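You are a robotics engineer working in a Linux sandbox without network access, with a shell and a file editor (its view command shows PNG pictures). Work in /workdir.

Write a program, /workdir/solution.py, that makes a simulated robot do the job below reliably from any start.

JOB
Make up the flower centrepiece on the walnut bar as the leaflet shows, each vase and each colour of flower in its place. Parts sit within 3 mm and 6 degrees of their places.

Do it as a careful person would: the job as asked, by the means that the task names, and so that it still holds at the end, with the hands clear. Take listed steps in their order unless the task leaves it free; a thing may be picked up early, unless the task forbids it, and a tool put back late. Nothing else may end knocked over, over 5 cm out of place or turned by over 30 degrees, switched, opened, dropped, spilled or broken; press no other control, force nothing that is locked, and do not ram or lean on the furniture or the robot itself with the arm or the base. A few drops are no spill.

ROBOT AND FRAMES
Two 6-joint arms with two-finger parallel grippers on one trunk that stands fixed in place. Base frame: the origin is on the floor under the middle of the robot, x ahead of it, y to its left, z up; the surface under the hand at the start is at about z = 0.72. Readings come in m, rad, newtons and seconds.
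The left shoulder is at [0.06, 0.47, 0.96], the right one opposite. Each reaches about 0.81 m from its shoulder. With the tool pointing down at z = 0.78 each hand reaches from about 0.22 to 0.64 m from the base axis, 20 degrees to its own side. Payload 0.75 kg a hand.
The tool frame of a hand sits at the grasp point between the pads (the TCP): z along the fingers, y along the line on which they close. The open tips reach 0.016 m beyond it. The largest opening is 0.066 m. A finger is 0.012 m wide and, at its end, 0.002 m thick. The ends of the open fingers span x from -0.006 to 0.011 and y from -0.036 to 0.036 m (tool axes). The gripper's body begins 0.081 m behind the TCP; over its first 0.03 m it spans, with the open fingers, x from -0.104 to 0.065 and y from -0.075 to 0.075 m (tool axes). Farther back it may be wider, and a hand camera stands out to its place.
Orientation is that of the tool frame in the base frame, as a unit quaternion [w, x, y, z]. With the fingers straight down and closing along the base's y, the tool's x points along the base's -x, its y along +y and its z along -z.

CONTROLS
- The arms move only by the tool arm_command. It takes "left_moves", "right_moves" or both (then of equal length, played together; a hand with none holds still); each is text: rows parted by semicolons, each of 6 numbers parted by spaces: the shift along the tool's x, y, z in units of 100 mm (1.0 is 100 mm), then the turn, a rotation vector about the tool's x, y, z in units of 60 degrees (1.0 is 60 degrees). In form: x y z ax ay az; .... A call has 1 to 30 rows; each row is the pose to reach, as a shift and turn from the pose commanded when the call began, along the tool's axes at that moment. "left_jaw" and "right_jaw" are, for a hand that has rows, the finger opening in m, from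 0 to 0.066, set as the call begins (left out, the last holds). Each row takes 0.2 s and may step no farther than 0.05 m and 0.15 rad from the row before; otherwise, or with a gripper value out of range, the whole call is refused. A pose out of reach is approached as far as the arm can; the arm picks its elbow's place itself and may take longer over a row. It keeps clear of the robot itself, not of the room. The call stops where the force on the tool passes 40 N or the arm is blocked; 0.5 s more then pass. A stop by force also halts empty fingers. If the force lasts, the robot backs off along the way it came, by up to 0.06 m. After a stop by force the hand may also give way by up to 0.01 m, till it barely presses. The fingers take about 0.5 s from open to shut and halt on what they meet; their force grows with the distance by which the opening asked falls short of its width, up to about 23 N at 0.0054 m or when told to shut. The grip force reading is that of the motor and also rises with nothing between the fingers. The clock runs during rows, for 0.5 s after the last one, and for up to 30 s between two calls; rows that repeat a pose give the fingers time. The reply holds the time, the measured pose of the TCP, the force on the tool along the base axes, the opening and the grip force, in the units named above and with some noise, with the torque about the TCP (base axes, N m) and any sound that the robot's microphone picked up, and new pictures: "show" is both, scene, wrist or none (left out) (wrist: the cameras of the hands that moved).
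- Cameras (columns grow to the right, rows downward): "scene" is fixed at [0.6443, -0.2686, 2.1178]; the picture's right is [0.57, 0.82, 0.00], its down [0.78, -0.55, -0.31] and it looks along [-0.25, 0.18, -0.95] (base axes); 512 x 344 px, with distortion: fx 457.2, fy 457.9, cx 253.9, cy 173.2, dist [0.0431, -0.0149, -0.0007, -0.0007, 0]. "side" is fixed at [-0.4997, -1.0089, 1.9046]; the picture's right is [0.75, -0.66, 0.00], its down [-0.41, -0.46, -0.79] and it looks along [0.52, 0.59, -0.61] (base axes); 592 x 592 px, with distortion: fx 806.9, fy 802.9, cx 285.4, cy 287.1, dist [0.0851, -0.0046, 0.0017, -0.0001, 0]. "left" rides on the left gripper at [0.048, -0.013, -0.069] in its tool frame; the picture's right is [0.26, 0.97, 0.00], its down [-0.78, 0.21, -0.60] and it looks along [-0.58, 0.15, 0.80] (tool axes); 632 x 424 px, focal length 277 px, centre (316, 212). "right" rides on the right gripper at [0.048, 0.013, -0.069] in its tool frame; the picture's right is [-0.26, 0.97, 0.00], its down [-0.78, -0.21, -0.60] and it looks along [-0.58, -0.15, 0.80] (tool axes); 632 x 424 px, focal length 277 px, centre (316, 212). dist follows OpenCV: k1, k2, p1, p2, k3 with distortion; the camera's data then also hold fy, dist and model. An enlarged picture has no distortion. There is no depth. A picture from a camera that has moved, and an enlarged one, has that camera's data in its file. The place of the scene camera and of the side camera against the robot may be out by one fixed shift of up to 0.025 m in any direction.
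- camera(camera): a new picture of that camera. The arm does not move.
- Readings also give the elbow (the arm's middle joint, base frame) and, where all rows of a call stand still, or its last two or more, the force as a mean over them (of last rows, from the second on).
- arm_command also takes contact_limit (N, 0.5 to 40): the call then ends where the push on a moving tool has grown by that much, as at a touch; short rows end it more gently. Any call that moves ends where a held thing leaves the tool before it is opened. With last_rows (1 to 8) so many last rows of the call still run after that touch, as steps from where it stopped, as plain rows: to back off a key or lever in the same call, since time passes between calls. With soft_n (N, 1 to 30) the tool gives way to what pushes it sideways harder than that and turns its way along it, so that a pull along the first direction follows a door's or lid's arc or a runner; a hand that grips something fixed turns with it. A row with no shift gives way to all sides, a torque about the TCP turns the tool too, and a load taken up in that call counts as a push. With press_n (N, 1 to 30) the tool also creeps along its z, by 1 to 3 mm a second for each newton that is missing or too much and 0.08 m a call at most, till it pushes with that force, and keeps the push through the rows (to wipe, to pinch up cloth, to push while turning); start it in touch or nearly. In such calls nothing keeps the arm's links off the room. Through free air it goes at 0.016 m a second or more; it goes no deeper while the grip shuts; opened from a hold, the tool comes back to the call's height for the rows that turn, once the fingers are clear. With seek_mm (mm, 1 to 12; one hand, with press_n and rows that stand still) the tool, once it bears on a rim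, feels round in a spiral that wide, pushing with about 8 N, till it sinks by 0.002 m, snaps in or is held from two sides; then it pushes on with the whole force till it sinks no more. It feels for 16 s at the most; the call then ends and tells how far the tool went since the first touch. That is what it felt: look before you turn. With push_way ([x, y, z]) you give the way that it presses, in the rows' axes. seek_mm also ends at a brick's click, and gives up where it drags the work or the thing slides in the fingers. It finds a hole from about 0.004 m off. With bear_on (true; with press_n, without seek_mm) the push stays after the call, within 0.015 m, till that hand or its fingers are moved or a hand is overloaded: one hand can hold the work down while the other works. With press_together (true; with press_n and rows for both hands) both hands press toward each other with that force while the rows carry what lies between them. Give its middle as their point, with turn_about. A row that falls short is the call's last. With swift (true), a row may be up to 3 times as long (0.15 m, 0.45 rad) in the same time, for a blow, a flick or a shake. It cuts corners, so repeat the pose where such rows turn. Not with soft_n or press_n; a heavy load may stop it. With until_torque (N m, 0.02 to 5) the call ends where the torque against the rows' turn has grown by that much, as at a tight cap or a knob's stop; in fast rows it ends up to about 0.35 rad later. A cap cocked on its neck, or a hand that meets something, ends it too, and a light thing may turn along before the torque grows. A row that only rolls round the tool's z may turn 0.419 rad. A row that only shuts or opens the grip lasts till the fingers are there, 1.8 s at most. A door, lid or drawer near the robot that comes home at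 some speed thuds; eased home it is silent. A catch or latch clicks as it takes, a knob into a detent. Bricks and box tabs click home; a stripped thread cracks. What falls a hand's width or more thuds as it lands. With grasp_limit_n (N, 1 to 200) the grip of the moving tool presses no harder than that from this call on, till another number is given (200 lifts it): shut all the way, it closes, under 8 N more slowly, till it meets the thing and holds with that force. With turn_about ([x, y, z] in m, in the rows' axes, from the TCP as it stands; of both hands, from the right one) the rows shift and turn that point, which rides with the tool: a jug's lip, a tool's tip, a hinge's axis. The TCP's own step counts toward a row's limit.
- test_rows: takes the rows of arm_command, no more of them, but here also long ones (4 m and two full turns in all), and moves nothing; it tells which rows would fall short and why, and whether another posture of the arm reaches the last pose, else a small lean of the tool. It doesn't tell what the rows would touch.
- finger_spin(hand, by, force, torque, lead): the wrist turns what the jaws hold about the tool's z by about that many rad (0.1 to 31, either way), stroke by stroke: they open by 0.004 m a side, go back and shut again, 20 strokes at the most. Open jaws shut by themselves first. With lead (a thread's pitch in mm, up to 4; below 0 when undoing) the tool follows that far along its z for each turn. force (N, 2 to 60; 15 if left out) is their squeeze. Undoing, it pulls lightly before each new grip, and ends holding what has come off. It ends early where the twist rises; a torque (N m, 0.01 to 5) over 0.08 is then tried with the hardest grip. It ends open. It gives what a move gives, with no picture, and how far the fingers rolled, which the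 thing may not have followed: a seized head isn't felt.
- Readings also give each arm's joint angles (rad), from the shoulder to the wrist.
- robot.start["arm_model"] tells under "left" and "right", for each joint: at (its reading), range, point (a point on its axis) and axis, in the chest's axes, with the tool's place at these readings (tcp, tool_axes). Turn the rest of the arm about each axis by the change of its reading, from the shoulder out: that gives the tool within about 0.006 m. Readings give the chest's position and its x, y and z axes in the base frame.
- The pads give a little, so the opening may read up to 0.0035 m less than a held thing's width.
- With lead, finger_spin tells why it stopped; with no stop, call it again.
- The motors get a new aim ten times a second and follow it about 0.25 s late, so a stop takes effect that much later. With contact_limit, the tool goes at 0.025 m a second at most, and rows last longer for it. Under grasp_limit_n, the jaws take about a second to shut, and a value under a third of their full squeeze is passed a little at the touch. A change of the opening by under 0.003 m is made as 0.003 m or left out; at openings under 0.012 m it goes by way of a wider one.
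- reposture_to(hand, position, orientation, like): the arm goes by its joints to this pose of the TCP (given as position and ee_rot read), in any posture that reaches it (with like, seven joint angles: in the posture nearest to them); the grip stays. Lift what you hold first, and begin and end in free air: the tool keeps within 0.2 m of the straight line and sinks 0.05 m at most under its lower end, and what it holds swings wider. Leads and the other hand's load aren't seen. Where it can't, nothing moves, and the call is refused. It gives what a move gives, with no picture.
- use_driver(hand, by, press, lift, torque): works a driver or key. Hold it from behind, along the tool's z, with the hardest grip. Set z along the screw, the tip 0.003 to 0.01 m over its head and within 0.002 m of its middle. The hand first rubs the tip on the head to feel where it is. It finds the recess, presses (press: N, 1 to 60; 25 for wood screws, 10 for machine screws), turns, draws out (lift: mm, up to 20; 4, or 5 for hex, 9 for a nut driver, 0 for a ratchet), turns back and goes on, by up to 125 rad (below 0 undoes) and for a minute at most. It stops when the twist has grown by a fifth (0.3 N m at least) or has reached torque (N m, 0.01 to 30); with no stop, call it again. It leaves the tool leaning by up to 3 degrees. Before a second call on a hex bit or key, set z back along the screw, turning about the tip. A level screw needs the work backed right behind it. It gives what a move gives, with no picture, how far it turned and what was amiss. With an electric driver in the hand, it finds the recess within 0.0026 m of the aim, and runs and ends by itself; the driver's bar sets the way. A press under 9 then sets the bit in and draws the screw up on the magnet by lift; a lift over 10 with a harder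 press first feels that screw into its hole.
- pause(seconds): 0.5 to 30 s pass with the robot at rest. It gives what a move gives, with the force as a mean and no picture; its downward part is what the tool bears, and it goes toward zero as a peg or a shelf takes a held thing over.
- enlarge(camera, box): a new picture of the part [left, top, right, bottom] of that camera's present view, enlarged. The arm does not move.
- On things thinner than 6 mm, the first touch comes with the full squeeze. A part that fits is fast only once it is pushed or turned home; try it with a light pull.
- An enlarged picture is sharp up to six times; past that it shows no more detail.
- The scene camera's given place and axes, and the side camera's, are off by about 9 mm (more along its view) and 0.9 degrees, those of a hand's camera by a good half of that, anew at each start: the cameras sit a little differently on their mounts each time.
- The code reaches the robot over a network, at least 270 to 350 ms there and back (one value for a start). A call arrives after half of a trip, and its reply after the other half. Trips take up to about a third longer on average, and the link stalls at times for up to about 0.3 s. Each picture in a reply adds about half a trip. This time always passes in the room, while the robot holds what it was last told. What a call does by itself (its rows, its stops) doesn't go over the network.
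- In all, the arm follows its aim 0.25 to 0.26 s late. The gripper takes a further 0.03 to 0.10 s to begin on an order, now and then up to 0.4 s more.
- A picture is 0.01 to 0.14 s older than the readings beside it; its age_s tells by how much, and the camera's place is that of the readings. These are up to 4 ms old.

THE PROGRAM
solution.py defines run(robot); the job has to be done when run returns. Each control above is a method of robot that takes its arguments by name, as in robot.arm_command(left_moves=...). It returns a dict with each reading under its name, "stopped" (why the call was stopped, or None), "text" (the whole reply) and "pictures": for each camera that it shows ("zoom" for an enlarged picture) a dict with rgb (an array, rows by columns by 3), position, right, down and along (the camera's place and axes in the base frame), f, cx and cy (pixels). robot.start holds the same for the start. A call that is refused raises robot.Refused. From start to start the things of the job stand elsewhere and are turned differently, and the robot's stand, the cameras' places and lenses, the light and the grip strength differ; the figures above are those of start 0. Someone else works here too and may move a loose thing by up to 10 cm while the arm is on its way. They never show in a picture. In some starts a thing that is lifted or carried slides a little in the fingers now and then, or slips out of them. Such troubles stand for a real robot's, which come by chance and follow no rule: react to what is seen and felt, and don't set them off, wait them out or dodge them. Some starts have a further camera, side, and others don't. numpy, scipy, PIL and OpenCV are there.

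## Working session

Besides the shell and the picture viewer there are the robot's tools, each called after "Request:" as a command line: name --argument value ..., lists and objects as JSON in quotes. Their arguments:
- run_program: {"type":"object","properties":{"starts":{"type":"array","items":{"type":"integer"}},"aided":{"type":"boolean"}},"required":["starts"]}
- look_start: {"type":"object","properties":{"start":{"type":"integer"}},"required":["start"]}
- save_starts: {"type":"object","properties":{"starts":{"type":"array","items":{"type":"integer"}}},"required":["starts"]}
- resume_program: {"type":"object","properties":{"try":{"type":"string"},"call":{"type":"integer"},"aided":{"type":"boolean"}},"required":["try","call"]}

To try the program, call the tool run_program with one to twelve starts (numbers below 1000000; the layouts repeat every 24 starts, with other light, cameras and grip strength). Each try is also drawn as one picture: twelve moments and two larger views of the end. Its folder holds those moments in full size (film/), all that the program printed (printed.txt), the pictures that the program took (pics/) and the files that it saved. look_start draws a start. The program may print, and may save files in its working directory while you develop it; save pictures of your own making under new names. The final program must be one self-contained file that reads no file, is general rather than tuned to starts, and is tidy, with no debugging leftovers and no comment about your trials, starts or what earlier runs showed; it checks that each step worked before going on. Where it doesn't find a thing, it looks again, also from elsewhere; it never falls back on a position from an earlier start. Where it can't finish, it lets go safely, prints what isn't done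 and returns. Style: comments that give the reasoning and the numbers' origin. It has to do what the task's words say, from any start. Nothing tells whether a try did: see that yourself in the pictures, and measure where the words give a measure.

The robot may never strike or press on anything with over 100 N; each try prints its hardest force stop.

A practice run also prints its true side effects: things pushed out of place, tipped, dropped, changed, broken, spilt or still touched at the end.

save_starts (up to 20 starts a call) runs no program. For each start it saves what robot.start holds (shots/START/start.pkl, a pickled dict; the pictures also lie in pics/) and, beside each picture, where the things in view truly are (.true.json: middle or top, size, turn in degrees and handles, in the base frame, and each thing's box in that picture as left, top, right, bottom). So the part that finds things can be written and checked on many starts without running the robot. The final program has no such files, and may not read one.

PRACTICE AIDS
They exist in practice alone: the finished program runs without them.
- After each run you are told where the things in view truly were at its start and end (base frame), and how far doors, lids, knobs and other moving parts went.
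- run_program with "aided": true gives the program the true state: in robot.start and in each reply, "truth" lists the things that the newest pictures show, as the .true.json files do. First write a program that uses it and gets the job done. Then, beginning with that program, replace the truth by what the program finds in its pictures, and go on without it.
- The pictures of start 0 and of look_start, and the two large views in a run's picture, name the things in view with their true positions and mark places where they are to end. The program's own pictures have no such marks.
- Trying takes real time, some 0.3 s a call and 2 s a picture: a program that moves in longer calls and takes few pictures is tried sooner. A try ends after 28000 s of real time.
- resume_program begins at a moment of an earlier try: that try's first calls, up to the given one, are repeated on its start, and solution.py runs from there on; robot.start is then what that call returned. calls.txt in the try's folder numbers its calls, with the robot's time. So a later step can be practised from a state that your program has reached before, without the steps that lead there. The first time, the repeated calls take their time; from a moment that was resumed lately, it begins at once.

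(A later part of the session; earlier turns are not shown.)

```bash
cd /workdir && cat src/c_view.py src/d_things.py src/e_parts.py
```

```text
# --------------------------------------------------------------------- pictures and edge fits

# Which side of an edge is the lighter is judged mostly by blue, of which the olive stems have
# less than anything behind them, even the green block.
LIGHTER = np.array([0.15, 0.15, 0.95], np.float32)


class View:
    """A picture with its camera.  For a hand's camera, arm and joints tell where it was."""

    def __init__(self, picture, arm=None):
        self.rgb = np.asarray(picture["rgb"])
        self.eye = np.array(picture["position"], float)
        u, _, vt = np.linalg.svd(np.array([picture["right"], picture["down"], picture["along"]]).T)
        self.axes = u @ vt
        self.focal = np.array([picture["f"], picture.get("fy", picture["f"])], float)
        self.centre = np.array([picture["cx"], picture["cy"]]) - 0.5  # pixel centres are whole
        self.lens = picture.get("dist")
        self.smooth = cv2.GaussianBlur(self.rgb.astype(np.float32), (0, 0), 0.7)
        self.arm = arm
        if arm:
            self.joints, self.width = arm.joints.copy(), arm.width
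            _, _, tcp, axes = links(self.joints)
            self.on_tool = axes.T @ (self.eye - tcp - arm.mount), axes.T @ self.axes
            self.eye, self.axes = self.placed(arm.calibration)

    def placed(self, calibration):
        _, _, tcp, axes = links(self.joints + calibration[:6])
        eye = self.arm.mount + calibration[6:9] + tcp + axes @ (self.on_tool[0] + calibration[9:12])
        return eye, axes @ from_rotvec(calibration[12:]) @ self.on_tool[1]

    def at(self, eye, axes):
        other = copy.copy(self)
        other.eye, other.axes = eye, axes
        return other

    def nudged(self, x):
        return self.at(self.eye + x[:3], from_rotvec(x[3:6]) @ self.axes)

    def project(self, points):
        d = (points - self.eye) @ self.axes
        p = d[..., :2] / np.maximum(d[..., 2:], 1e-3)
        if self.lens is not None:
            k1, k2, p1, p2 = self.lens[:4]
            r2 = np.minimum(np.sum(p ** 2, -1, keepdims=True), 2.0)
            p = p * (1 + k1 * r2 + k2 * r2 ** 2 + 2 * (p @ [p2, p1])[..., None]) + r2 * [p2, p1]
        return p * self.focal + self.centre

    def inside(self, pixels, border=3):
        return np.all((pixels > border) & (pixels < np.array(self.rgb.shape[1::-1]) - 1 - border), -1)

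    def scale(self, point):
        """Pixels to a metre at that point."""
        return self.focal[0] / max((point - self.eye) @ self.axes[:, 2], 0.03)

    def box_around(self, point, size):
        """The part of the picture that shows a ball of that size; at most six times enlarged."""
        whole = np.array(self.rgb.shape[1::-1])
        half = whole / 2 * np.clip(size * self.scale(point) / whole[1], 1 / 6, 1)
        middle = np.clip(self.project(point), half, whole - half)
        return np.round(np.r_[middle - half, middle + half]).astype(int).tolist()

    def plan(self, xs, ys, z, image=None):
        """The picture as seen from above on the level z; rows run along xs, columns along ys."""
        pixels = self.project(grid(xs, ys, [z])).reshape(len(xs), len(ys), 2)
        return sample(self.smooth if image is None else image, pixels), self.inside(pixels, 1)


def sample(image, pixels):
    """Interpolated values at an array of pixels of any shape."""
    flat = pixels.reshape(-1, 2).astype(np.float32)
    padded = np.vstack([flat, np.zeros((-len(flat) % 1024, 2), np.float32)]).reshape(-1, 1024, 2)
    values = cv2.remap(image, padded, None, cv2.INTER_LINEAR, borderMode=cv2.BORDER_REPLICATE)
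    return values.reshape((-1,) + image.shape[2:])[:len(flat)].reshape(pixels.shape[:-1] + image.shape[2:])


class Outline:
    """Points on a thing's edges.  At each: the edge's direction, the way out of the thing,
    whether the picture gets lighter (+1) or darker (-1) that way or either (0), and whether
    the edge faces the camera."""

    def __init__(self, pieces):
        columns = zip(*[(p, np.broadcast_to(t, p.shape), np.broadcast_to(o, p.shape),
                         np.broadcast_to(s, len(p)), np.broadcast_to(f, len(p))) for p, t, o, s, f in pieces])
        self.points, self.along, self.out, self.step, self.facing = map(np.concatenate, columns)

    def in_picture(self, view):
        pixels = view.project(self.points)
        across = unit((view.project(self.points + 1e-4 * self.along) - pixels)[:, ::-1] * [1, -1])
        outward = np.sum((view.project(self.points + 1e-4 * self.out) - pixels) * across, 1)
        return pixels, across * np.where(outward < 0, -1, 1)[:, None]


def find_edges(view, pixels, across, step, reach):
    """The best colour edge within reach pixels of each point, and whether there is one."""
    s = np.arange(-reach - 1.5, reach + 1.51, 0.5)
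    line = pixels[:, None] + across[:, None] * s[:, None]
    side = across[:, None, ::-1] * [1, -1]
    profile = np.mean([sample(view.smooth, line + k * side) for k in (-1.5, 0, 1.5)], 0)
    change = profile[:, 2:] - profile[:, :-2]
    strength = norm(change) * (step[:, None] * (change @ LIGHTER) >= 0)
    left, middle, right = strength[:, :-2], strength[:, 1:-1], strength[:, 2:]
    s = s[2:-2]
    score = np.sqrt(middle) * (middle > left) * (middle >= right) * np.exp(-0.5 * (s / reach) ** 2)
    best = (np.arange(len(pixels)), score.argmax(1))
    a, b, c = left[best], middle[best], right[best]
    shift = s[best[1]] + np.clip(0.25 * (a - c) / np.minimum(a - 2 * b + c, -1e-6), -0.5, 0.5)
    return pixels + across * shift[:, None], (score[best] > 0) & (b > 2.5)  # grain stays below 2.5


class Sight:
    """One thing in one picture, as a function of the unknowns with the given indices.

    model(x) gives the view and the thing; hidden(points) tells which points are covered.
    """

    def __init__(self, model, unknowns, hidden=None):
        self.model, self.unknowns, self.hidden = model, list(unknowns), hidden
        self.seen = None

    def match(self, x, reach):
        view, thing = self.model(x)
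        outline = thing.outline(view.eye)
        pixels, across = outline.in_picture(view)
        if self.seen is None or self.hidden is None:
            self.seen = ~self.hidden(outline.points) if self.hidden else np.ones(len(pixels), bool)
        self.shown = self.seen & outline.facing & view.inside(pixels)
        edges, found = find_edges(view, pixels, across, outline.step, reach)
        self.used = self.shown & found
        self.edges, self.across = edges[self.used], across[self.used]

    def misses(self, x):
        view, thing = self.model(x)
        return np.sum((view.project(thing.outline(view.eye).points[self.used]) - self.edges) * self.across, 1)

    def agreement(self, x):
        """How many of the points in sight have an edge within a pixel, and how many there are."""
        return int(np.sum(abs(self.misses(x)) < 1.0)), int(self.shown.sum())


def fit(sights, x, spread, reaches=(6, 4, 3, 2, 2), mean=0.0):
    """Pull outlines onto the pictures' edges (robust Gauss-Newton, with a prior about mean).

    Neighbouring points share their errors, so each counts as if good to only one pixel.
    Returns the unknowns and their covariance.
    """
    x, spread = np.array(x, float), np.asarray(spread, float)
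    for reach in reaches:
        linear = []
        for sight in sights:
            if reach:
                sight.match(x, reach)
            miss = sight.misses(x)
            slope = np.zeros((len(miss), len(x)))
            for i in sight.unknowns:
                slope[:, i] = (sight.misses(x + 1e-5 * (np.arange(len(x)) == i)) - miss) / 1e-5
            linear.append((miss, slope))
        miss, slope = map(np.concatenate, zip(*linear))
        step = np.zeros(len(x))
        for softness in (0.5, 0.35, 0.25, 0.25):
            weight = 1 / (1 + ((miss + slope @ step) / (softness * (reach or 2))) ** 2)
            information = slope.T @ (slope * weight[:, None]) + np.diag(spread ** -2)
            step = -np.linalg.solve(information, slope.T @ (weight * miss) + (x - mean) / spread ** 2)
        x += step
    return x, np.linalg.inv(information)


def edge_directions(view, blur):
    """At each pixel the direction of the edge there, of length 1 at a clear edge and 0 where there
    is none: first with its angle doubled, so that light on dark is the same as dark on light, then
    pointing to the lighter side."""
    picture = np.log(cv2.GaussianBlur(view.smooth, (0, 0), blur) + 20)
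    gx, gy = (cv2.Sobel(picture, cv2.CV_32F, *order) / 8 for order in ((1, 0), (0, 1)))
    size = np.sum(gx ** 2 + gy ** 2, -1) + (0.015 / blur) ** 2
    return np.dstack([np.sum(gx ** 2 - gy ** 2, -1) / size, np.sum(2 * gx * gy, -1) / size,
                      gx @ LIGHTER / np.sqrt(size), gy @ LIGHTER / np.sqrt(size)])


def edge_scores(view, directions, outline, keep, shifts):
    """For each shift of an outline, how many of the points to keep lie along an edge."""
    keep = keep & outline.facing
    if not keep.any():
        return np.zeros(len(shifts))
    (x, y), step = outline.in_picture(view)[1][keep].T, outline.step[keep]
    wanted = np.stack([(x ** 2 - y ** 2) * (step == 0), 2 * x * y * (step == 0), x * step, y * step], 1)
    pixels = view.project(outline.points[keep] + shifts[:, None])
    return np.sum(np.sum(sample(directions, pixels) * wanted, -1) * view.inside(pixels), 1)


# ---------------------------------------------------------------------------------- the things

# The bar, measured in enlarged pictures.  Its x runs from the leaflet's left to its right, its
# y away from the robot: seven vase sockets at the back, three cup sockets in front.
BAR_HALF = np.array([0.185, 0.060, 0.015])
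BAR_TOP = TABLE + 0.030
SOCKETS = np.array([[0.052 * k, 0.028, 0] for k in range(-3, 4)] + [[0.104 * k, -0.026, 0] for k in (-1, 0, 1)])
SOCKET_RADII = [0.0134] * 7 + [0.0234] * 3


def box_distance(points, middle, axes, half):
    d = abs((points - middle) @ axes) - half
    return norm(np.maximum(d, 0)) + np.minimum(d.max(-1), 0)


class Bar:
    def __init__(self, x, y, yaw):
        self.place = np.array([x, y, yaw], float)
        self.axes = turn(2, yaw)
        self.top = np.array([x, y, BAR_TOP])
        self.filled = ()  # sockets with a part in them, whose rims say nothing

    def moved(self, x):
        other = Bar(*(self.place + x))
        other.filled = self.filled
        return other

    def socket(self, index):
        return self.top + self.axes @ SOCKETS[index]

    def outline(self, eye):
        pieces = []
        for index, radius in enumerate(SOCKET_RADII):
            out = ring(28 if index < 7 else 40) @ self.axes.T
            pieces.append((self.socket(index) + radius * out, out[:, [1, 0, 2]] * [-1, 1, 0], out,
                           1, index not in self.filled))
        for i, count in ((0, 22), (1, 64)):
            along = self.axes[:, 1 - i]
            run = np.linspace(-0.96, 0.96, count)[:, None] * BAR_HALF[1 - i] * along
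            for out in (self.axes[:, i], -self.axes[:, i]):
                middle = self.top + BAR_HALF[i] * out
                # Where the side is in view the edge lies between two faces of walnut;
                # elsewhere the lighter table begins there.
                pieces.append((middle + run, along, out, int((eye - middle) @ out < 0), True))
        return Outline(pieces)

    def distance(self, points):
        return box_distance(points, self.top - BAR_HALF[2] * UP, self.axes, BAR_HALF)

    def probes(self, gap):
        """Pairs of points astride the edges, the first of each on the lighter side."""
        outline = self.outline(self.top + UP)
        keep = np.repeat([i not in self.filled for i in range(11)], [28] * 7 + [40] * 3 + [172])
        points, out = outline.points[keep][::2], outline.out[keep][::2]
        return points + gap * out, points - gap * out


def lightness(view, blur):
    return np.log(cv2.GaussianBlur(view.rgb[..., 1].astype(np.float32), (0, 0), blur) + 10)


def spot_bar(view, filled=()):
    """Search the whole table for the bar: dark sockets in a slab that is darker than the table."""
    xs, ys = np.arange(0.15, 0.95, 0.002), np.arange(-0.6, 0.6, 0.002)
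    picture, _ = view.plan(xs, ys, BAR_TOP, lightness(view, 0.7))
    slopes = [cv2.Sobel(picture, cv2.CV_32F, *order) / 8 for order in ((0, 1), (1, 0))]
    size = np.hypot(*slopes) + 0.03  # edges count by their direction, hardly by their contrast
    best = (-1.0, None)
    for yaw in np.radians(np.arange(-130, -49, 2)):
        bar = Bar(0, 0, yaw)
        outline = bar.outline(UP * 2)
        keep = outline.facing & np.repeat([i not in filled for i in range(11)], [28] * 7 + [40] * 3 + [172])
        cells = np.round(outline.points[keep, :2] / 0.002).astype(int) + 100
        score = 0
        for i in (0, 1):
            kernel = np.zeros((201, 201), np.float32)
            np.add.at(kernel, tuple(cells.T), outline.out[keep, i] / keep.sum())
            score = score + cv2.filter2D(slopes[i] / size, -1, kernel, borderType=cv2.BORDER_CONSTANT)
        row, column = np.unravel_index(score.argmax(), score.shape)
        if score.max() > best[0]:
            best = (score.max(), Bar(xs[row], ys[column], yaw))
    note("spot_bar", best[0], best[1].place)  #DBG
    best[1].filled = filled
    return best[1] if best[0] > 0.25 else None


def first_aim(view, bar, hidden):
    """A rough camera correction for an uncalibrated hand: slide the bar's pattern over the picture.

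    The range covers 6 degrees of wrist error together with the scene camera's 35 mm.
    """
    picture = lightness(view, 1.5)
    light, dark = bar.probes(0.004)
    shifts = grid(*[np.arange(-72, 73, 3)] * 2)[:, None]
    open_air = (~hidden).astype(np.float32)
    best = (-np.inf,)
    for rise, roll in grid([-0.03, -0.015, 0, 0.015, 0.03], np.radians(np.arange(-8, 9, 2))):
        trial = view.nudged(np.r_[0, 0, rise, 0, 0, roll])
        a, b = trial.project(light) + shifts, trial.project(dark) + shifts
        contrast = np.clip(sample(picture, a) - sample(picture, b), -0.25, 0.25)
        score = np.sum(contrast * sample(open_air, b) * view.inside(b), 1)
        if score.max() > best[0]:
            best = (score.max(), trial.project(dark) + shifts[score.argmax()])
    x, keep = np.zeros(6), view.inside(best[1])
    for _ in range(4):
        trials = [view.nudged(x + d).project(dark[keep]).ravel() for d in np.vstack([np.zeros(6), 1e-5 * np.eye(6)])]
        slope = (np.array(trials[1:]) - trials[0]).T / 1e-5
        hold = np.diag([1e5] * 3 + [1e3] * 3)
        x += np.linalg.solve(slope.T @ slope + hold, slope.T @ (best[1][keep].ravel() - trials[0]) - hold @ x)
    return x


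# Each kind of part as fitted to pictures from two sides: its radius, its height, the radius of
# its mouth, and the height of the chamfer round its foot.
SHAPES = {"tall": (0.013, 0.105, 0.009, 0.0), "short": (0.013, 0.075, 0.009, 0.0),
          "cup": (0.023, 0.0347, 0.0202, 0.0017), "tealight": (0.0191, 0.0162, 0.0, 0.0),
          "flower": (0.002, 0.134, 0.0, 0.0)}
HEAD_RADIUS, HEAD_HEIGHT = 0.021, 0.014
HEART_RADIUS, HEART_HEIGHT = 0.0057, 0.130
BLOCK_TOP, BLOCK_FLOOR = TABLE + 0.040, TABLE + 0.008  # the flowers' block and the bottom of its holes


def cylinder_distance(points, foot, axis, radius, low, high):
    along = (points - foot) @ axis
    out = np.sqrt(np.maximum(np.sum((points - foot) ** 2, -1) - along ** 2, 0)) - radius
    beyond = np.maximum(low - along, along - high)
    return np.hypot(np.maximum(out, 0), np.maximum(beyond, 0)) + np.minimum(np.maximum(out, beyond), 0)


class Part:
    """A vase, cup, tealight or flower: a cylinder from its foot along its axis."""

    def __init__(self, kind, foot, axis=UP, colour=None):
        self.kind, self.colour, self.name = kind, colour, object()
        self.foot, self.axis = np.array(foot, float), np.array(axis, float)
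        self.radius, self.height, self.mouth, self.chamfer = SHAPES[kind]
        self.sunk = 0.0  # how much of its lower end is out of sight in a hole
        self.place = None  # the socket that it stands in or over, once it is put there
        self.seated = False  # whether it was seen to sit there as it should

    @property
    def top(self):
        return self.foot + self.height * self.axis

    @property
    def middle(self):
        return self.foot + self.height / 2 * self.axis

    def way_out(self):
        """The shift that takes it out of its hole, or off what it lies on."""
        return (self.sunk + 0.013) * (self.axis if self.sunk else UP)

    def at(self, foot, axis):
        other = copy.copy(self)
        other.foot, other.axis = foot, axis
        return other

    def tipped(self, angles, height):
        """Tipped by two small angles about the point at that height of its axis."""
        axis = unit(self.axis + frame_about(self.axis)[:, :2] @ angles)
        return self.at(self.foot + (self.axis - axis) * height, axis)

    def moved(self, x):
        """Shifted by x[:3], and tipped about its middle by x[3:5]."""
        return self.at(self.foot + x[:3], self.axis).tipped(x[3:5], self.height / 2)

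    def distance(self, points):
        d = cylinder_distance(points, self.foot, self.axis, self.radius, 0, self.height)
        if self.kind == "flower":
            d = np.minimum(d, cylinder_distance(points, self.foot, self.axis, HEAD_RADIUS,
                                                self.height - HEAD_HEIGHT, self.height))
        return d

    def outline(self, eye):
        flower = self.kind == "flower"
        offset = eye - self.foot
        rise = offset @ self.axis
        toward = unit(offset - rise * self.axis)
        side, away = np.cross(self.axis, toward), max(offset @ toward, 1e-4)
        cos, above = min(self.radius / away, 1.0), (rise - self.height) / away
        heights = np.arange(0.003, self.height - (0.019 if flower else 0.002), 0.002)
        shown = (heights > self.sunk + 0.002) & (cos < 0.7)
        if flower:
            shown &= self.height - HEAD_HEIGHT - heights > above * HEAD_RADIUS
        pieces = []
        for sign in (1, -1):
            out = cos * toward + sign * np.sqrt(1 - cos ** 2) * side
            pieces.append((self.foot + self.radius * out + heights[:, None] * self.axis, self.axis, out, int(flower), shown))
        if flower:  # the stem's round end, and the heart, a ball flattened to 0.68
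            for height, radius, flat, count in ((self.radius, self.radius, 1.0, 12), (HEART_HEIGHT, HEART_RADIUS, 0.68, 44)):
                squash = np.eye(3) + (flat - 1) * np.outer(self.axis, self.axis)
                up = unit(np.cross(np.linalg.solve(squash, offset - height * self.axis), side))
                out = ring(count) @ np.array([side, up, 0 * up])
                along = ring(count) @ np.array([up, -side, 0 * up]) @ squash
                if flat == 1:
                    shown = (out @ up < 0) & (self.sunk == 0)
                else:  # from low down the petals cover its lower half
                    shown = (above > 0.6) | (above > 0.15) & (out @ up > 0.3)
                pieces.append((self.foot + height * self.axis + radius * out @ squash, along, out, int(flat == 1), shown))
            return Outline(pieces)
        out = ring(int(self.radius / 0.0004)) @ np.array([toward, side, self.axis])
        along, near = np.cross(self.axis, out), out @ toward > cos + 0.15
        pieces.append((self.foot + self.radius * out + self.chamfer * self.axis, along, out,
                       0, (near | (rise < 0)) & (self.sunk == 0)))
        vase = self.kind in ("tall", "short")  # whose top does not stand out against its near side
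        pieces.append((self.top + (self.radius - 0.0002) * out - 0.0002 * self.axis, along, out,
                       0, ~near | (above > 0.2 and not vase) if above > 0 else near))
        if vase:
            pieces.append((self.top + self.mouth * out, along, out, 0, above > 0.3))
        elif self.kind == "cup":  # its rounded rim ends inside 0.9 mm down, and it has a seam 8.4 mm down
            pieces.append((self.top + self.mouth * out - 0.0009 * self.axis, along, out,
                           0, (out @ toward < -0.4) & (above > 0.15)))
            pieces.append((self.top + self.radius * out - 0.0084 * self.axis, along, out, 0, out @ toward > cos + 0.35))
        return Outline(pieces)


class Box:
    def __init__(self, middle, axes, half):
        self.middle, self.axes, self.half = np.array(middle), axes, np.array(half)

    def distance(self, points):
        return box_distance(points, self.middle, self.axes, self.half)


# The gripper behind its fingers, in tool axes (middle, half size), measured in the other hand's
# pictures: the fingers' rail, the camera, the bracket on the other side, and the wrist.
HAND_BOXES = [([0.0025, 0, -0.087], [0.0225, 0.075, 0.019]), ([0.050, 0, -0.083], [0.015, 0.027, 0.020]),
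              ([-0.06, 0, -0.112], [0.06, 0.025, 0.026]), ([0, 0, -0.17], [0.035, 0.04, 0.065])]
FINGER_TIP = 0.016


def finger_section(back):
    """Half the width and the thickness of a finger, that far back from its tip."""
    return np.minimum(0.006 + 0.38 * back, 0.031), np.minimum(0.002 + 0.39 * back, 0.026)


class Hand:
    """A gripper as something that stands in the way."""

    def __init__(self, tcp, axes, width, margin=0.0, boxes=HAND_BOXES):
        self.tcp, self.axes, self.width, self.margin, self.boxes = tcp, axes, width, margin, boxes

    def distance(self, points):
        p = (points - self.tcp) @ self.axes
        back, y = FINGER_TIP - p[..., 2], abs(p[..., 1]) - self.width / 2
        half, thick = finger_section(back)
        d = np.max([-back, back - 0.084, -y, 0.93 * (y - thick), 0.93 * (abs(p[..., 0]) - half)], 0)
        for middle, size in self.boxes:
            d = np.minimum(d, box_distance(p, middle, np.eye(3), size) - self.margin)
        return d


def hand_points(width):
    """Points over the gripper's surface in tool axes, closest together near the finger tips."""
    points = []
    for back in (0, 0.004, 0.008, 0.013, 0.019, 0.026, 0.034, 0.043, 0.053, 0.063, 0.073, 0.083):
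        half, thick = finger_section(back)
        section = grid(np.linspace(-half, half, 3 if back < 0.02 else 5), [width / 2, width / 2 + thick],
                       [FINGER_TIP - back])
        points += [section, section * [1, -1, 1]]
    for middle, size in HAND_BOXES:
        cells = grid(*[np.linspace(-1, 1, int(2 * s / 0.02) + 2) for s in size])
        points.append(middle + cells[abs(cells).max(1) == 1] * size)
    return np.vstack(points)


def nearest(solids, points):
    return np.min([solid.distance(points) for solid in solids], 0)


def shadow(eye, solids, margin=0.002):
    """A test for points that the solids hide from the eye."""
    def hidden(points):
        ray, middle = eye - points, points.mean(0)
        steps = np.minimum(np.arange(0.002, 0.45, 0.004), norm(ray)[:, None] - 0.02)
        probes = points[:, None] + unit(ray)[:, None] * steps[..., None]
        line, spread = np.linspace(middle, eye, 40), norm(points - middle).max() + 0.012
        near = [solid for solid in solids if solid.distance(line).min() < spread]
        return nearest(near, probes).min(1) < margin if near else np.zeros(len(points), bool)
    return hidden


def finger_mask(view, margin):
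    """The pixels of a hand's picture that its own fingers cover."""
    mask = np.zeros(view.rgb.shape[:2], np.uint8)
    tcp, axes = view.arm.pose(view.joints + view.arm.calibration[:6])
    for sign in (1, -1):
        points = hand_points(view.width)[:200]
        points = tcp + points[(points[:, 1] * sign > 0) & (points[:, 2] > -0.06)] @ axes.T
        pixels = view.project(points[(points - view.eye) @ view.axes[:, 2] > 0.004])
        hull = cv2.convexHull(np.clip(pixels, -5000, 5000).astype(np.int32))
        cv2.fillConvexPoly(mask, hull, 1)
        cv2.polylines(mask, [hull], True, 1, 2 * margin)
    return mask > 0
```

```bash
cd /workdir && cat src/f_calib.py src/g_survey.py src/h_plan.py
```

```text
# -------------------------------------------------------------------------------- calibration

CAMERA_IN_TOOL = np.array([0.048, 0, -0.069])
FREE_CAMERA = np.array([0.03] * 3 + [0.1] * 3)  # a spread that leaves a camera's pose to the picture


def camera_ahead(arm, q):
    """Where the hand's camera would be in these postures, and which way it would look."""
    tcp, axes = arm.pose(q)
    return tcp + axes @ (CAMERA_IN_TOOL - [0, 0.013 * arm.out, 0]), axes @ unit(np.array([-0.58, 0.15 * arm.out, 0.80]))


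def calibration_postures(arm, bar, count):
    """Postures high over everything from which the bar is in full view, as unlike as possible.

    The first looks straight at the bar with the fingers down, which is the easiest to recognise.
    """
    chance = np.random.default_rng(0)
    tcp = bar.top + chance.uniform([-0.36, -0.3, 0.185], [0.0, 0.3, 0.30], (6000, 3))
    bearing = np.arctan2(*(bar.top - tcp).T[1::-1])
    axes = tool_axes(bearing + chance.uniform(-1.3, 1.3, 6000), chance.uniform(-0.45, 0.65, 6000))
    q = arm.solve(tcp, axes @ turn(0, chance.uniform(-0.4, 0.4, 6000)))
    eye, ahead = camera_ahead(arm, q)
    off_centre = angle_between(bar.top - eye, ahead)
    # The fingers cover the far half of the picture, so the bar has to lie on the near side.
    near_side = np.einsum("ni,nij->nj", unit(bar.top - eye), arm.pose(q)[1])[:, 0] > -0.5
    good = (arm.room(q) > 0.1) & (off_centre < 0.55) & near_side & (norm(bar.top - eye) < 0.42)
    good &= (abs(q[:, 3]) < 1.3) & (abs(q[:, 5]) < 2.0) & (arm.pose(q)[0][:, 1] * arm.out > -0.15)
    q, ease = q[good], (off_centre + angle_between(axes[..., 2], -UP) + 2 * norm(bar.top - eye))[good]
    chosen = [q[ease.argmin()]]
    while len(chosen) < count:
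        chosen.append(q[np.min([norm((q - c) * [3, 2, 1.5, 1, 1.5, 0.7]) for c in chosen], 0).argmax()])
    route = chosen[:1]
    rest = chosen[1:]
    while rest:
        route.append(rest.pop(int(np.argmin([norm(c - route[-1]) for c in rest]))))
    return route


def lock_on(view, bar):
    """Match the bar in a hand's picture with the camera's pose left free; None if that fails."""
    mask = finger_mask(view, 14)
    covered = mask.astype(np.float32)
    for search in (False, True):
        start = view.nudged(first_aim(view, bar, mask)) if search else view
        sight = Sight(lambda x: (start.nudged(x), bar), range(6),
                      lambda points: sample(covered, start.project(points)) > 0)
        x, _ = fit([sight], np.zeros(6), FREE_CAMERA, (8, 6, 4, 3, 2, 2))
        agreed, shown = sight.agreement(x)
        note("lock", view.arm.side, search, agreed, shown, x)  #DBG
        if agreed > max(120, 0.68 * shown):
            return sight
    return None


def adjust(arms, bar, sights, x, reaches):
    """Fit both arms' calibrations (15 numbers each) and the bar's place (3) to all the pictures."""
    for view, sight in sights:
        first = 15 * arms.index(view.arm)
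        sight.model = lambda x, v=view, i=first: (v.at(*v.placed(x[i:i + 15])), bar.moved(x[30:]))
        sight.unknowns = list(range(first, first + 15)) + [30, 31, 32]
    x, _ = fit([sight for _, sight in sights], x, np.r_[CALIBRATION_SPREAD, CALIBRATION_SPREAD, 0.02, 0.02, 0.03],
               reaches)
    for i, arm in enumerate(arms):
        arm.calibration = x[15 * i:15 * i + 15]
    return x


def calibrate(arms, bar):
    """Show the bar to each hand from many postures; returns the bar's true place."""
    x, sights = np.zeros(33), []
    for arm in arms:
        for q in calibration_postures(arm, bar.moved(x[30:]), 10):
            arm.follow(arm.swing(arm.q, q, count=int(abs(q - arm.q).max() / 0.15) + 3))
            view = arm.look()
            sight = lock_on(view, bar.moved(x[30:]))
            if sight:
                sights.append((view, sight))
                x = adjust(arms, bar, sights, x, (0, 0))
        arm.follow(arm.swing(arm.q, arm.parked()))
    if any(sum(view.arm is arm for view, _ in sights) < 6 for arm in arms):
        raise Setback("too few pictures of the bar to calibrate on")
    x = adjust(arms, bar, sights, x, (0, 2, 2))
    agreed, shown = np.sum([sight.agreement(x) for _, sight in sights], 0)
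    note("calibrated", agreed, shown, np.median(abs(np.concatenate([s.misses(x) for _, s in sights]))), x)  #DBG
    if agreed < 0.6 * shown:
        raise Setback("the pictures of the bar do not agree")
    return bar.moved(x[30:])


# ------------------------------------------------------------------------- the view from above

def workplace(bar, step):
    """The xs and ys of the table round the bar: as far as the arms reach, and a margin."""
    return bar.top[0] + np.arange(-0.37, 0.33, step), bar.top[1] + np.arange(-0.62, 0.62, step)


class SceneCamera:
    def __init__(self, robot):
        self.robot = robot
        self.correction = np.zeros(6)

    def look(self, point=None, size=None):
        if point is None:
            self.whole = View(self.robot.camera(camera="scene")["pictures"]["scene"])
            return self.whole.nudged(self.correction)
        box = self.whole.nudged(self.correction).box_around(point, size)
        return View(self.robot.enlarge(camera="scene", box=box)["pictures"]["zoom"]).nudged(self.correction)

    def calibrate(self, bar):
        """Find the camera's pose from the bar, whose place the hands have measured."""
        seen = spot_bar(self.look(), bar.filled)
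        if seen is None:
            raise Setback("the scene camera does not see the bar")
        view = self.look(seen.top, 0.34)
        sight = Sight(lambda x: (view.nudged(x), bar), range(6))
        shift = np.r_[bar.top - seen.top, 0, 0, 0]
        x, _ = fit([sight], shift, [0.02] * 3 + [0.012] * 3, (12, 8, 6, 4, 3, 2, 2))
        agreed, shown = sight.agreement(x)
        note("scene camera", agreed, shown, x)  #DBG
        if agreed < 0.55 * shown:
            raise Setback("the bar is not where the hands saw it")
        self.correction = np.r_[self.correction[:3] + x[:3],
                                to_rotvec(from_rotvec(x[3:]) @ from_rotvec(self.correction[3:]))]

    def overview(self, bar, around=None):
        """Enlarged pictures joined into one that looks straight down, a millimetre to the pixel.

        It is sharp round the given points, or else all over.
        """
        whole = self.look()
        xs, ys = workplace(bar, 0.001)
        coarse, open_ = whole.plan(xs, ys, TABLE)
        joined = coarse.copy()
        cells = grid(xs[::20], ys[::20], [TABLE])
        wanted = open_[::20, ::20].ravel() & (np.sum(((cells - bar.top)[:, :2] / [0.29, 0.56]) ** 4, 1) < 1)
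        if around is not None:
            wanted &= norm(cells[:, None] - [on_level(whole, point, TABLE) for point in around]).min(1) < 0.04
        pixels = whole.project(cells)
        for _ in range(9):
            if wanted.sum() < (25 if around is None else 3):
                break
            box = whole.box_around(cells[len(cells) // 2], 0.42)
            half = (np.array(box[2:]) - box[:2]) / 2 - 3
            covers = np.all(abs(pixels[wanted] - pixels[::3, None]) < half, -1)
            # Cover the outermost cells first, so that no slivers are left over.
            weight = 1 + 50 * np.sum((cells[wanted] - cells[wanted].mean(0)) ** 2, -1)
            tile, inside = self.look(cells[::3][(covers @ weight).argmax()], 0.42).plan(xs, ys, TABLE)
            gain = coarse[inside].mean(0) / tile[inside].mean(0)  # each picture has its own exposure
            joined[inside] = tile[inside] * gain
            wanted &= ~inside[::20, ::20].ravel()
        f = (whole.eye[2] - TABLE) / 0.001
        corner = (whole.eye[:2] - [xs[0], ys[0]]) / 0.001 + 0.5
        return View({"rgb": joined, "position": whole.eye, "right": [0, 1, 0], "down": [1, 0, 0],
                     "along": [0, 0, -1], "f": f, "cx": corner[1], "cy": corner[0]})


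def colours(view):
    """Lightness, greenness and blueness of each pixel as logarithms, less those of the table."""
    r, g, b = np.moveaxis(np.log(view.smooth + 8), -1, 0)
    image = np.dstack([g, g - r, b - r])
    wood = image[::4, ::4].reshape(-1, 3)
    wood = wood[(wood[:, 2] < -0.25) & (wood[:, 1] < 0) & (wood[:, 0] > np.median(wood[:, 0]) - 0.3)]
    return image - np.median(wood, 0)


def round_things(view, xs, ys, z, radii):
    """Where the picture has rings of these radii on the level z: (score, centre), best first."""
    picture, inside = view.plan(xs, ys, z, np.log(view.smooth + 20))
    gx, gy = (cv2.Sobel(picture, cv2.CV_32F, *order) / 8 for order in ((0, 1), (1, 0)))
    size = np.sum(gx ** 2 + gy ** 2, -1) + 0.02 ** 2
    # Doubling the edges' angle makes it the same for light on dark and for dark on light.
    doubled = np.sum(gx ** 2 - gy ** 2, -1) / size, np.sum(2 * gx * gy, -1) / size
    x, y = np.mgrid[-27:28, -27:28] * (xs[1] - xs[0])
    band = sum(np.exp(-0.5 * ((np.hypot(x, y) - r) / 0.0006) ** 2) / r for r in radii)
    angle = 2 * np.arctan2(y, x)
    score = sum(cv2.filter2D(image * inside, -1, band * wave / band.sum())
                for image, wave in zip(doubled, (np.cos(angle), np.sin(angle))))
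    peaks = np.argwhere((score == cv2.dilate(score, np.ones((15, 15)))) & (score > 0.3))
    return sorted(((score[i, j], np.array([xs[i], ys[j], z])) for i, j in peaks), key=lambda p: -p[0])


def colour_round(view, image, centre, radii):
    points = np.vstack([centre + r * ring(24) for r in radii])
    return np.median(sample(image, view.project(points)), 0)


def on_level(view, point, z):
    """The point on the level z that lies behind or before this one in the picture."""
    return view.eye + (point - view.eye) * (z - view.eye[2]) / (point[2] - view.eye[2])


def spot_parts(view, bar, block, placed):
    """The upright parts that are not yet placed, by the rings on their tops and by their colours."""
    xs, ys = workplace(bar, 0.001)
    image = colours(view)
    found = []
    for score, centre in round_things(view, xs, ys, TABLE + 0.09, (0.009, 0.0128)):
        mouth, rim = (colour_round(view, image, centre, [r]) for r in (0.003, 0.011))
        if score > 0.6 and rim[0] - mouth[0] > 0.35 and rim[2] > 0.1:
            found.append((score + 1, "short" if mouth[1] > 1.1 else "tall", None, centre))
    for score, centre in round_things(view, xs, ys, BLOCK_FLOOR + 0.132, (HEART_RADIUS + 0.0005,)):
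        heart, petals = (colour_round(view, image, centre, r) for r in ([0.003], [0.011, 0.014]))
        colour = "red" if petals[1] < -0.9 else "white" if petals[2] > 0 else "yellow"
        in_block = block and block.distance(centre - 0.11 * UP) < 0.005
        if score > 0.6 and heart[2] < -0.4 and -0.2 < heart[1] < 0.7 and in_block:
            found.append((score + 1, "flower", colour, centre))
    # A cup's inner ring passes for a tealight and the other way round, but with a lower score.
    for kind in ("cup", "tealight"):
        radius, height = SHAPES[kind][:2]
        for score, centre in round_things(view, xs, ys, TABLE + height, (radius - 0.0002,)):
            light, green, blue = colour_round(view, image, centre, [0.006, 0.012])
            if score > 0.62 and abs(green) < 0.5 and (light > 0 or kind == "cup") and bar.distance(centre) > 0.012:
                found.append((score, kind, None, centre))
    parts = []
    for score, kind, colour, centre in sorted(found, key=lambda f: -f[0]):
        floor = BLOCK_FLOOR if kind == "flower" else TABLE
        height = SHAPES[kind][1]
        part = Part(kind, on_level(view, centre, floor + height) - height * UP, colour=colour)
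        part.sunk = BLOCK_TOP - BLOCK_FLOOR if kind == "flower" else 0.0
        if all(norm(on_level(view, other.top, centre[2]) - centre) > 0.018 for other in placed + parts):
            parts.append(part)
    return parts


def spot_block(view, bar):
    """The green block that holds the flowers, as a box round all that is green."""
    xs, ys = workplace(bar, 0.002)
    picture, inside = view.plan(xs, ys, BLOCK_TOP, colours(view))
    green = (picture[..., 1] > 0.6) & (picture[..., 2] < 0.9 * picture[..., 1]) & inside
    green = cv2.morphologyEx(green.astype(np.uint8), cv2.MORPH_OPEN, np.ones((4, 4)))
    green = cv2.morphologyEx(green, cv2.MORPH_CLOSE, np.ones((21, 21)))
    count, labels, stats, _ = cv2.connectedComponentsWithStats(green)
    if count < 2 or stats[1:, cv2.CC_STAT_AREA].max() < 1500:
        return None
    cells = np.argwhere(labels == 1 + stats[1:, cv2.CC_STAT_AREA].argmax())
    middle, size, angle = cv2.minAreaRect(cells.astype(np.float32))
    return Box([xs[0] + 0.002 * middle[0], ys[0] + 0.002 * middle[1], (TABLE + BLOCK_TOP) / 2],
               turn(2, np.radians(angle)), [0.001 * size[0], 0.001 * size[1], (BLOCK_TOP - TABLE) / 2])


def spot_leaflet(view, bar):
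    """The leaflet behind the bar, by its lower edge: 0.505 wide, 0.205 high, leaning by 31 degrees."""
    xs, ys = bar.top[0] + np.arange(-0.1, 0.33, 0.002), workplace(bar, 0.002)[1]
    picture, _ = view.plan(xs, ys, TABLE, colours(view))
    paper = ((picture[..., 2] > 0.15) & (abs(picture[..., 1]) < 0.4)).astype(np.float32)
    step = np.roll(paper, -2, 0) - np.maximum(np.roll(paper, 2, 0), np.roll(paper, 8, 0))
    best = (0.4, None)
    for yaw in np.radians(np.arange(-30, 30.1, 0.5)):
        kernel = np.zeros((255, 255), np.float32)
        np.add.at(kernel, tuple(np.round(127 + np.arange(-126, 127)[:, None] * turn(2, yaw)[:2, 1]).astype(int).T), 1 / 253)
        # Of two edges that are as good, the nearer one is the leaflet and the other the sill.
        score = cv2.filter2D(step, -1, kernel, borderType=cv2.BORDER_CONSTANT) - 0.001 * np.arange(len(xs))[:, None]
        row, column = np.unravel_index(score.argmax(), score.shape)
        if score.max() > best[0]:
            axes = turn(2, yaw) @ turn(1, np.radians(31))
            best = (score.max(), Box([xs[row], ys[column], TABLE] + axes @ [0.03, 0, 0.1025], axes, [0.03, 0.258, 0.105]))
    return best[1]


# ------------------------------------------------------------------------------------ planning

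SOCKET_DEPTH = 0.018  # for vases and cups alike
RECESS_DEPTH = 0.0075  # of a cup, for its tealight
BORE_DEPTH = 0.0625  # of a vase, for its flower
# How deep each kind is lowered into its hole before it is let go; the rest it slides by itself.
LOWERED = {"tall": 0.014, "short": 0.014, "cup": 0.011, "tealight": 0.004, "flower": BORE_DEPTH}
# A leaning part dips into its hole by radius x lean, about 1.5 mm, and the rim then centres it.
LEAN = {"tall": 0.11, "short": 0.11, "cup": 0.075, "tealight": 0.07, "flower": 0.0}
# A stem has a round end and 5 mm of play in its vase, so a flower always comes to lean on the rim:
# by 3 degrees if its foot is 1.7 mm toward that side, by 9 if that has slid to the other wall, as
# it does after any knock.  So it is let go leaning a little, just short of the floor and the rim.
FLOWER_LEAN, STEM_AT_RIM = 0.03, 0.0035
BACK_OFF = 0.055  # the fingers come and go along their own axis from this far

# For each kind, the ways to hold it: the height over its foot, its thickness there, how far that
# point lies beyond the TCP (low parts are taken with the very tips), and the pitches of the hand in
# degrees (at the last one the camera nearly touches).  A tealight is held so high that the tips'
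# lowest corners end level with the cup's rim.  A flower is held by its stem or by its head.
GRASPS = {"tall": [(0.088, 0.026, 0.004, (0, 15, 30, 45, 55, 65, 75)), (0.068, 0.026, 0.004, (30, 45, 55, 65, 75))],
          "short": [(0.062, 0.026, 0.006, (0, 15, 30, 45, 55, 65, 72)), (0.066, 0.026, 0.010, (56, 62, 68, 74))],
          "cup": [(0.028, 0.046, 0.009, (0, 15, 30, 40, 48, 56))],
          "tealight": [(0.0135, 0.038, 0.010, (0,)), (0.0148, 0.038, 0.010, (15,)), (0.0158, 0.038, 0.010, (30, 40, 50))],
          "flower": [(height, 0.004, 0.006, (50, 62, 74)) for height in (0.088, 0.055)]
          + [(0.126, 0.040, 0.004, (0, 20, 35, 50)), (0.126, 0.040, 0.009, (62, 72, 80))]}


class Limb:
    def __init__(self, start, end):
        self.start, self.way = start, end - start

    def distance(self, points):
        share = np.clip((points - self.start) @ self.way / (self.way @ self.way), 0, 1)
        return norm(points - self.start - share[..., None] * self.way) - 0.045


def arm_solids(arm, q=None, width=None):
    """An arm as the other one has to avoid it; the margin is for what the boxes leave out."""
    q = arm.q if q is None else q
    elbow, wrist, _, _ = links(q)
    return [Hand(*arm.pose(q), arm.width if width is None else width, 0.012),
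            Limb(arm.shoulder, arm.shoulder + elbow), Limb(arm.shoulder + elbow, arm.shoulder + wrist)]


def part_points(part):
    """Points over a part's surface."""
    across = frame_about(part.axis)
    rings = [(part.radius, h) for h in np.linspace(0, part.height, int(part.height / 0.015) + 2)]
    if part.kind == "flower":
        rings += [(HEAD_RADIUS, part.height), (HEAD_RADIUS, part.height - HEAD_HEIGHT)]
    return np.vstack([part.foot + h * part.axis + r * ring(12) @ across.T for r, h in rings])


def clearance(arm, postures, width, solids, load=None, floor=TABLE):
    """The least gap in each posture between the solids or the table and the hand, the forearm and
    a load (points in tool axes).  The gripper's body is known less well than its tips."""
    points = hand_points(width)
    doubt, tips = 0.03 * norm(points), np.flatnonzero(points[:, 2] > 0)
    if load is not None:
        points, doubt = np.vstack([points, load]), np.r_[doubt, np.zeros(len(load))]
    elbow, wrist, tcp, axes = links(postures)
    share = np.linspace(0, 1, 7)[:, None]
    points = arm.shoulder + np.concatenate([tcp[:, None] + points @ np.swapaxes(axes, 1, 2),
                                            wrist[:, None] + share * (elbow - wrist)[:, None]], 1)
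    doubt = np.r_[doubt, np.full(7, 0.05)]
    points[:, tips, 2] += 0.004  # it does no harm if the tips brush what is under them
    gap = (points[..., 2] - floor - doubt).min(1)
    for solid in solids:
        # The whole gripper lies within 0.17 of a point 0.11 behind the TCP.
        near = solid.distance(arm.shoulder + tcp - 0.11 * axes[..., 2]) < 0.24 + 0.2 * isinstance(solid, (Hand, Limb))
        if near.any():
            gap[near] = np.minimum(gap[near], (solid.distance(points[near]) - doubt).min(1))
    return gap


class Grasp:
    """How an arm holds a part; the heading is free at each end, as all parts are round."""

    def __init__(self, arm, height, thickness, beyond, pitch):
        self.arm, self.height, self.thickness, self.beyond = arm, height, thickness, beyond
        self.name = (arm.side, height, pitch)
        self.axis = UP @ tool_axes(0, np.radians(pitch))  # the part's axis and foot in tool axes
        self.foot = beyond * UP - height * self.axis
        self.worth = 1 - 0.0017 * pitch - 20 * (beyond - 0.004)  # steep and deep grips are firmest
        self.by_stem = thickness < 0.01
        self.opening = thickness + (0.020 if self.by_stem else 0.014)
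        self.release = thickness + (0.014 if self.by_stem else 0.008)

    def pose(self, foot, heading, axis=UP):
        """The hand's pose that puts the part there, with the fingers toward the heading."""
        axes = frame_about(self.axis).T
        axes = frame_about(axis) @ turn(2, heading + np.pi / 2 - np.arctan2(axes[1, 1], axes[0, 1])) @ axes
        return foot - axes @ self.foot, axes

    def solids(self, part, heading):
        """The arm as it will be when it has left the part there, and when it has backed off."""
        tcp, axes = self.pose(part.foot, heading, part.axis)
        return [solid for back in (0, BACK_OFF)
                for solid in arm_solids(self.arm, self.arm.solve(tcp - back * axes[:, 2], axes), self.release)]

    def best_heading(self, part, width, solids, lean=0.0, headings=np.radians(np.arange(-180, 180, 4))):
        """The heading for taking or leaving the part where it is, and its merit (below 0: no way).

        The hand must be clear at the part, backed off from it, and with the part raised out of
        its hole; with a lean, also while the part leans outward by that much over the hole.
        """
        arm = self.arm
        tcp, axes = self.pose(part.foot, headings, part.axis)
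        back, rise = -BACK_OFF * axes[..., 2], part.way_out()
        stages = [(tcp + shift, axes) for shift in (0, 0.4 * back, back, rise / 2, rise)]
        if lean:
            leaning = unit(UP + lean * unit((part.foot - arm.shoulder) * [1, 1, 0]))
            stages += [self.pose(part.foot + shift, headings, leaning) for shift in (rise / 3, rise)]
        q = np.array([arm.solve(*stage) for stage in stages])
        room = np.where(abs(q - q[0]).max((0, 2)) < 1.0, arm.room(q).min(0), -1)
        gap = np.where(room > 0, 1.0, -1.0)
        # The way up from the backed-off place matters under the heads of flowers.
        upward = [arm.solve(tcp + back + height * UP, axes) for height in (0.025, 0.05)]
        for stage, postures in enumerate(list(q) + upward):
            open_ = gap > 0
            if open_.any():
                shut = 3 <= stage < len(q)
                gap[open_] = np.minimum(gap[open_], clearance(arm, postures[open_], self.thickness if shut else width,
                                                              solids + [part] * (self.by_stem and not shut)))
        merit = np.minimum(gap / 0.007, 1.0) - 0.1 + 0.2 * np.minimum(gap / 0.02, 1.0)
        ease = (0.5 + 0.5 * np.minimum(room / 0.35, 1)) * (1 - 0.03 * abs(q[0, :, 5]))
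        merit = np.where(merit > 0, merit * ease, -1)
        return merit.max(), headings[merit.argmax()]


def grasps_for(arm, kind):
    return [Grasp(arm, *where, pitch) for *where, pitches in GRASPS[kind] for pitch in pitches]
```

```bash
cd /workdir && cat src/i_table.py; 
```

```text
# ------------------------------------------------------------------- moving about and measuring

class Workplace:
    """What is known of the table, and the ways of moving over it and of looking at it."""

    def __init__(self, robot):
        self.robot = robot
        self.arms = [Arm(robot, "left"), Arm(robot, "right")]
        self.camera = SceneCamera(robot)
        self.bar = self.block = self.leaflet = None
        self.parts = []
        self.setbacks, self.chance = 0, np.random.default_rng(0)
        # The platform that the arms stand on, with the 0.02 that the robot keeps from it.
        self.bounds = [Box([-0.1, 0, 0.79], np.eye(3), [0.3, 0.62, 0.065])]

    def other(self, arm):
        return self.arms[1 - self.arms.index(arm)]

    def things(self, *without):
        for arm in self.arms:
            if arm.held:
                arm.carried()
        names = [getattr(thing, "name", thing) for thing in without]
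        return [t for t in [self.bar, self.block, self.leaflet] + self.parts + self.bounds
                if t and getattr(t, "name", t) not in names]

    def seat(self, kind, index):
        """A part of that kind as it will stand at that socket."""
        floor = self.bar.socket(index) - SOCKET_DEPTH * UP
        depth, under = {"tealight": (RECESS_DEPTH, "cup"),
                        "flower": (BORE_DEPTH, "tall" if index % 2 else "short")}.get(kind, (SOCKET_DEPTH, None))
        part = Part(kind, floor + (SHAPES[under][1] - depth if under else 0) * UP)
        part.sunk, part.place = depth, index
        if kind == "flower":  # tall ones lean back and short ones forward, which leaves room for the fingers
            part.axis = unit(UP + (1 if index % 2 else -1) * FLOWER_LEAN * self.bar.axes[:, 1])
        return part

    def set_bar(self, bar):
        """Note a new place of the bar, and of all that rides on it."""
        placed = [part for part in self.parts if part.place is not None]
        for part in placed:
            part.foot = part.foot + bar.socket(part.place) - self.bar.socket(part.place)
        self.bar, bar.filled = bar, tuple(part.place for part in placed)

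    def park(self, *arms):
        for arm in arms:
            if abs(arm.q - arm.parked()).max() > 0.1:
                self.travel(arm, arm.parked())
            if not arm.aim_known:
                arm.settle_at(arm.parked())

    def way(self, arm, goal, width):
        """Up, across and down again, no higher than it takes to pass everything by 0.015.

        Returns the postures and by how much the worst of them is clearer than it has to be.
        """
        solids, other = self.things(arm.held), arm_solids(self.other(arm))
        load = part_points(arm.held.at(arm.grasp.foot, arm.grasp.axis)) if arm.held else None
        ends = clearance(arm, np.array([arm.q, goal]), width, solids, load)
        best = (-np.inf, None)
        for height in np.arange(0.78, 1.18, 0.03):
            up, down = arm.raised(arm.q, height), arm.raised(goal, height)[::-1]
            across = arm.swing(up[-1], down[0], count=int(abs(up[-1] - down[0]).max() / 0.1) + 4)
            path = np.vstack([up, across, down])
            wanted = np.r_[np.full(len(up), min(ends[0] - 0.002, 0.004)), np.full(len(across), 0.015),
                           np.full(len(down), min(ends[1] - 0.002, 0.006))]
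            apart = clearance(arm, path, width, other, load, floor=0.0)
            spare = min((clearance(arm, path, width, solids, load) - wanted).min(),
                        apart.min() - min(apart[0] - 0.001, 0.008), (arm.room(path).min() + 0.14) / 5)
            if abs(np.diff(path, axis=0)).max() < 0.9 and spare > best[0]:
                best = (spare, list(path[1:]) + [goal])
            if best[0] >= 0:
                break
        note("way", arm.side, height, best[0])  #DBG
        return best

    def travel(self, arm, goal, jaw=None):
        """Go to a posture; the other arm is sent home first if it is in the way and has nothing."""
        width = arm.width if jaw is None else max(jaw, arm.width)
        spare, path = self.way(arm, goal, width)
        other = self.other(arm)
        if spare < 0 and not other.held and abs(other.q - other.parked()).max() > 0.1:
            room, out_of_the_way = self.way(other, other.parked(), other.width)
            if room > max(spare, -0.008):
                other.follow(out_of_the_way)
                spare, path = self.way(arm, goal, width)
        if spare < -0.008:
            raise Setback("no clear way for the %s arm" % arm.side)
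        arm.follow(path, jaw=jaw)

    def watch(self, arm, targets, bearing, slope, coming=()):
        """Bring this arm's camera to where it sees the target points, if it can be along that
        bearing (or against it) and looking down by that slope.  It also keeps clear of the solids
        that are coming.  After setbacks, chance has a say, so that it looks from elsewhere."""
        solids = self.things() + arm_solids(self.other(arm))
        middle = targets.mean(0)
        bearings, slopes, distance, short = grid(np.radians(np.arange(-110, 111, 10)), np.radians([20, 28, 36, 46, 56]),
                                                 [0.17, 0.21, 0.26, 0.33, 0.42], np.radians([10, 22])).T
        bearings = bearings + np.arctan2(*(middle - arm.shoulder)[1::-1])
        ray = np.stack([np.cos(bearings) * np.cos(slopes), np.sin(bearings) * np.cos(slopes), -np.sin(slopes)], 1)
        # The camera looks 36 degrees ahead of the fingers; the target is to lie short of its axis.
        axes = tool_axes(bearings, np.radians(90 - 36) - slopes + short)
        q = arm.solve(middle - distance[:, None] * ray - axes @ CAMERA_IN_TOOL, axes)
        eye, ahead = camera_ahead(arm, q)
        outside = np.mean(angle_between(targets - eye[:, None], ahead[:, None]) > 0.72, 1)
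        merit = (abs(np.cos(bearings - bearing)) - 1.5 * distance - abs(slopes - slope) + np.minimum(arm.room(q), 0.2)
                 - 0.04 * abs(q - arm.q).max(1) - 2 * outside + 0.07 * min(self.setbacks, 3) * self.chance.normal(size=len(q)))
        good = []
        for i in np.argsort(-merit):
            if len(good) > 5 and merit[i] < sorted(good)[-6][0]:
                break
            if arm.room(q[i]) > 0.03 and clearance(arm, q[i:i + 1], JAW_MAX, solids + list(coming))[0] > 0.02:
                hidden = shadow(eye[i], solids + [Hand(*arm.pose(q[i]), JAW_MAX, boxes=[])], -0.001)(targets)
                good.append((merit[i] - 2 * hidden.mean(), i))
        for score, i in sorted(good, reverse=True)[:12]:
            spare, path = self.way(arm, q[i], JAW_MAX)
            if spare > -0.003:
                note("watch", arm.side, score, distance[i], np.degrees([bearings[i] - bearing, slopes[i]]))  #DBG
                arm.follow(path, jaw=JAW_MAX)
                return arm.look()
        raise Setback("the %s hand finds no place to look from" % arm.side)

    def hidden_from(self, view, thing):
        """A test for the points of a thing that others cover in this picture."""
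        hands = []
        if view.arm:
            hands = [Hand(*view.arm.pose(view.joints + view.arm.calibration[:6]), view.width, boxes=[]),
                     Hand(*self.other(view.arm).pose(), self.other(view.arm).width)]
        return shadow(view.eye, self.things(thing) + hands, 0.001)

    def search(self, views, groups, shifts):
        """Of groups of parts, each tried at all the shifts, the one that lies best along the edges.

        The groups hold the same parts in different poses; what covers them is taken from the first.
        """
        scores = np.zeros((len(groups), len(shifts)))
        for view in views:
            directions = edge_directions(view, max(1.0, 0.0006 * view.scale(groups[0][0].middle)))
            keeps = [~self.hidden_from(view, part)(part.outline(view.eye).points) for part in groups[0]]
            for row, group in zip(scores, groups):
                for part, keep in zip(group, keeps):
                    row += edge_scores(view, directions, part.outline(view.eye), keep, shifts)
        group, shift = np.unravel_index(scores.argmax(), scores.shape)
        return [part.at(part.foot + shifts[shift], part.axis) for part in groups[group]]

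    def search_tips(self, views, part, height, most, shifts):
        """The best of a part's poses when it is tipped by up to most about that height, and shifted."""
        steps = np.arange(-most, most + 0.001, 0.0022 / max(height, part.height - height, part.radius))
        tips = sorted((tip for tip in grid(steps, steps) if norm(tip) <= most), key=norm)
        return self.search(views, [[part.tipped(tip, height)] for tip in tips], shifts)[0]

    def measure(self, part, views, spread, socket=None, reaches=(5, 3, 2, 2)):
        """Fit a part to pictures; spread is that of its shift and tip.  If a socket is named, the
        bar and what already stands in that socket are fitted with it.

        Each camera is given the little freedom that the calibration leaves.  Returns the part as
        measured and the share of its outline that agreed.
        """
        snap("measure", self, part, views, spread, socket, reaches)  #DBG
        bar = self.bar
        models = [(part, lambda x: part.moved(x[:5]), [0, 1, 2, 3, 4])]
        if socket is not None:
            models.append((bar, lambda x: bar.moved(x[5:8]), [5, 6, 7]))
            for under in [p for p in self.parts if p.place == socket and p.kind != part.kind][:1]:
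                models.append((under, lambda x: under.at(under.foot + bar.moved(x[5:8]).socket(socket)
                                                         - bar.socket(socket), under.axis), [5, 6, 7]))
        sights = []
        for (thing, model, unknowns), (i, view) in itertools.product(models, enumerate(views)):
            own = list(range(8 + 6 * i, 14 + 6 * i))
            sights.append(Sight(lambda x, v=view, k=own, m=model: (v.nudged(x[k]), m(x)),
                                unknowns + own, self.hidden_from(view, thing)))
        freedom = [[0.0004 if view.arm.held else 0.0008] * 3 + [0.002] * 3 for view in views]
        spread = np.r_[spread, 0.002, 0.002, 0.004, np.ravel(freedom)]
        x, _ = fit(sights, np.zeros(len(spread)), spread, reaches)
        counts = np.array([sight.agreement(x) for sight in sights])
        note("measure", part.kind, counts.tolist(), (1000 * x[:5 if socket is None else 8]).round(1))  #DBG
        _S['last'] = sights, x  #DBG
        if socket is not None:
            agreed, shown = counts[len(views):].sum(0)
            if shown > 60 and agreed < 0.4 * shown:
                raise Setback("the bar is not where it was")
            self.set_bar(bar.moved(x[5:8]))
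        agreed, shown = counts[:len(views)].sum(0)
        return part.moved(x[:5]), agreed / max(shown, 30)
```

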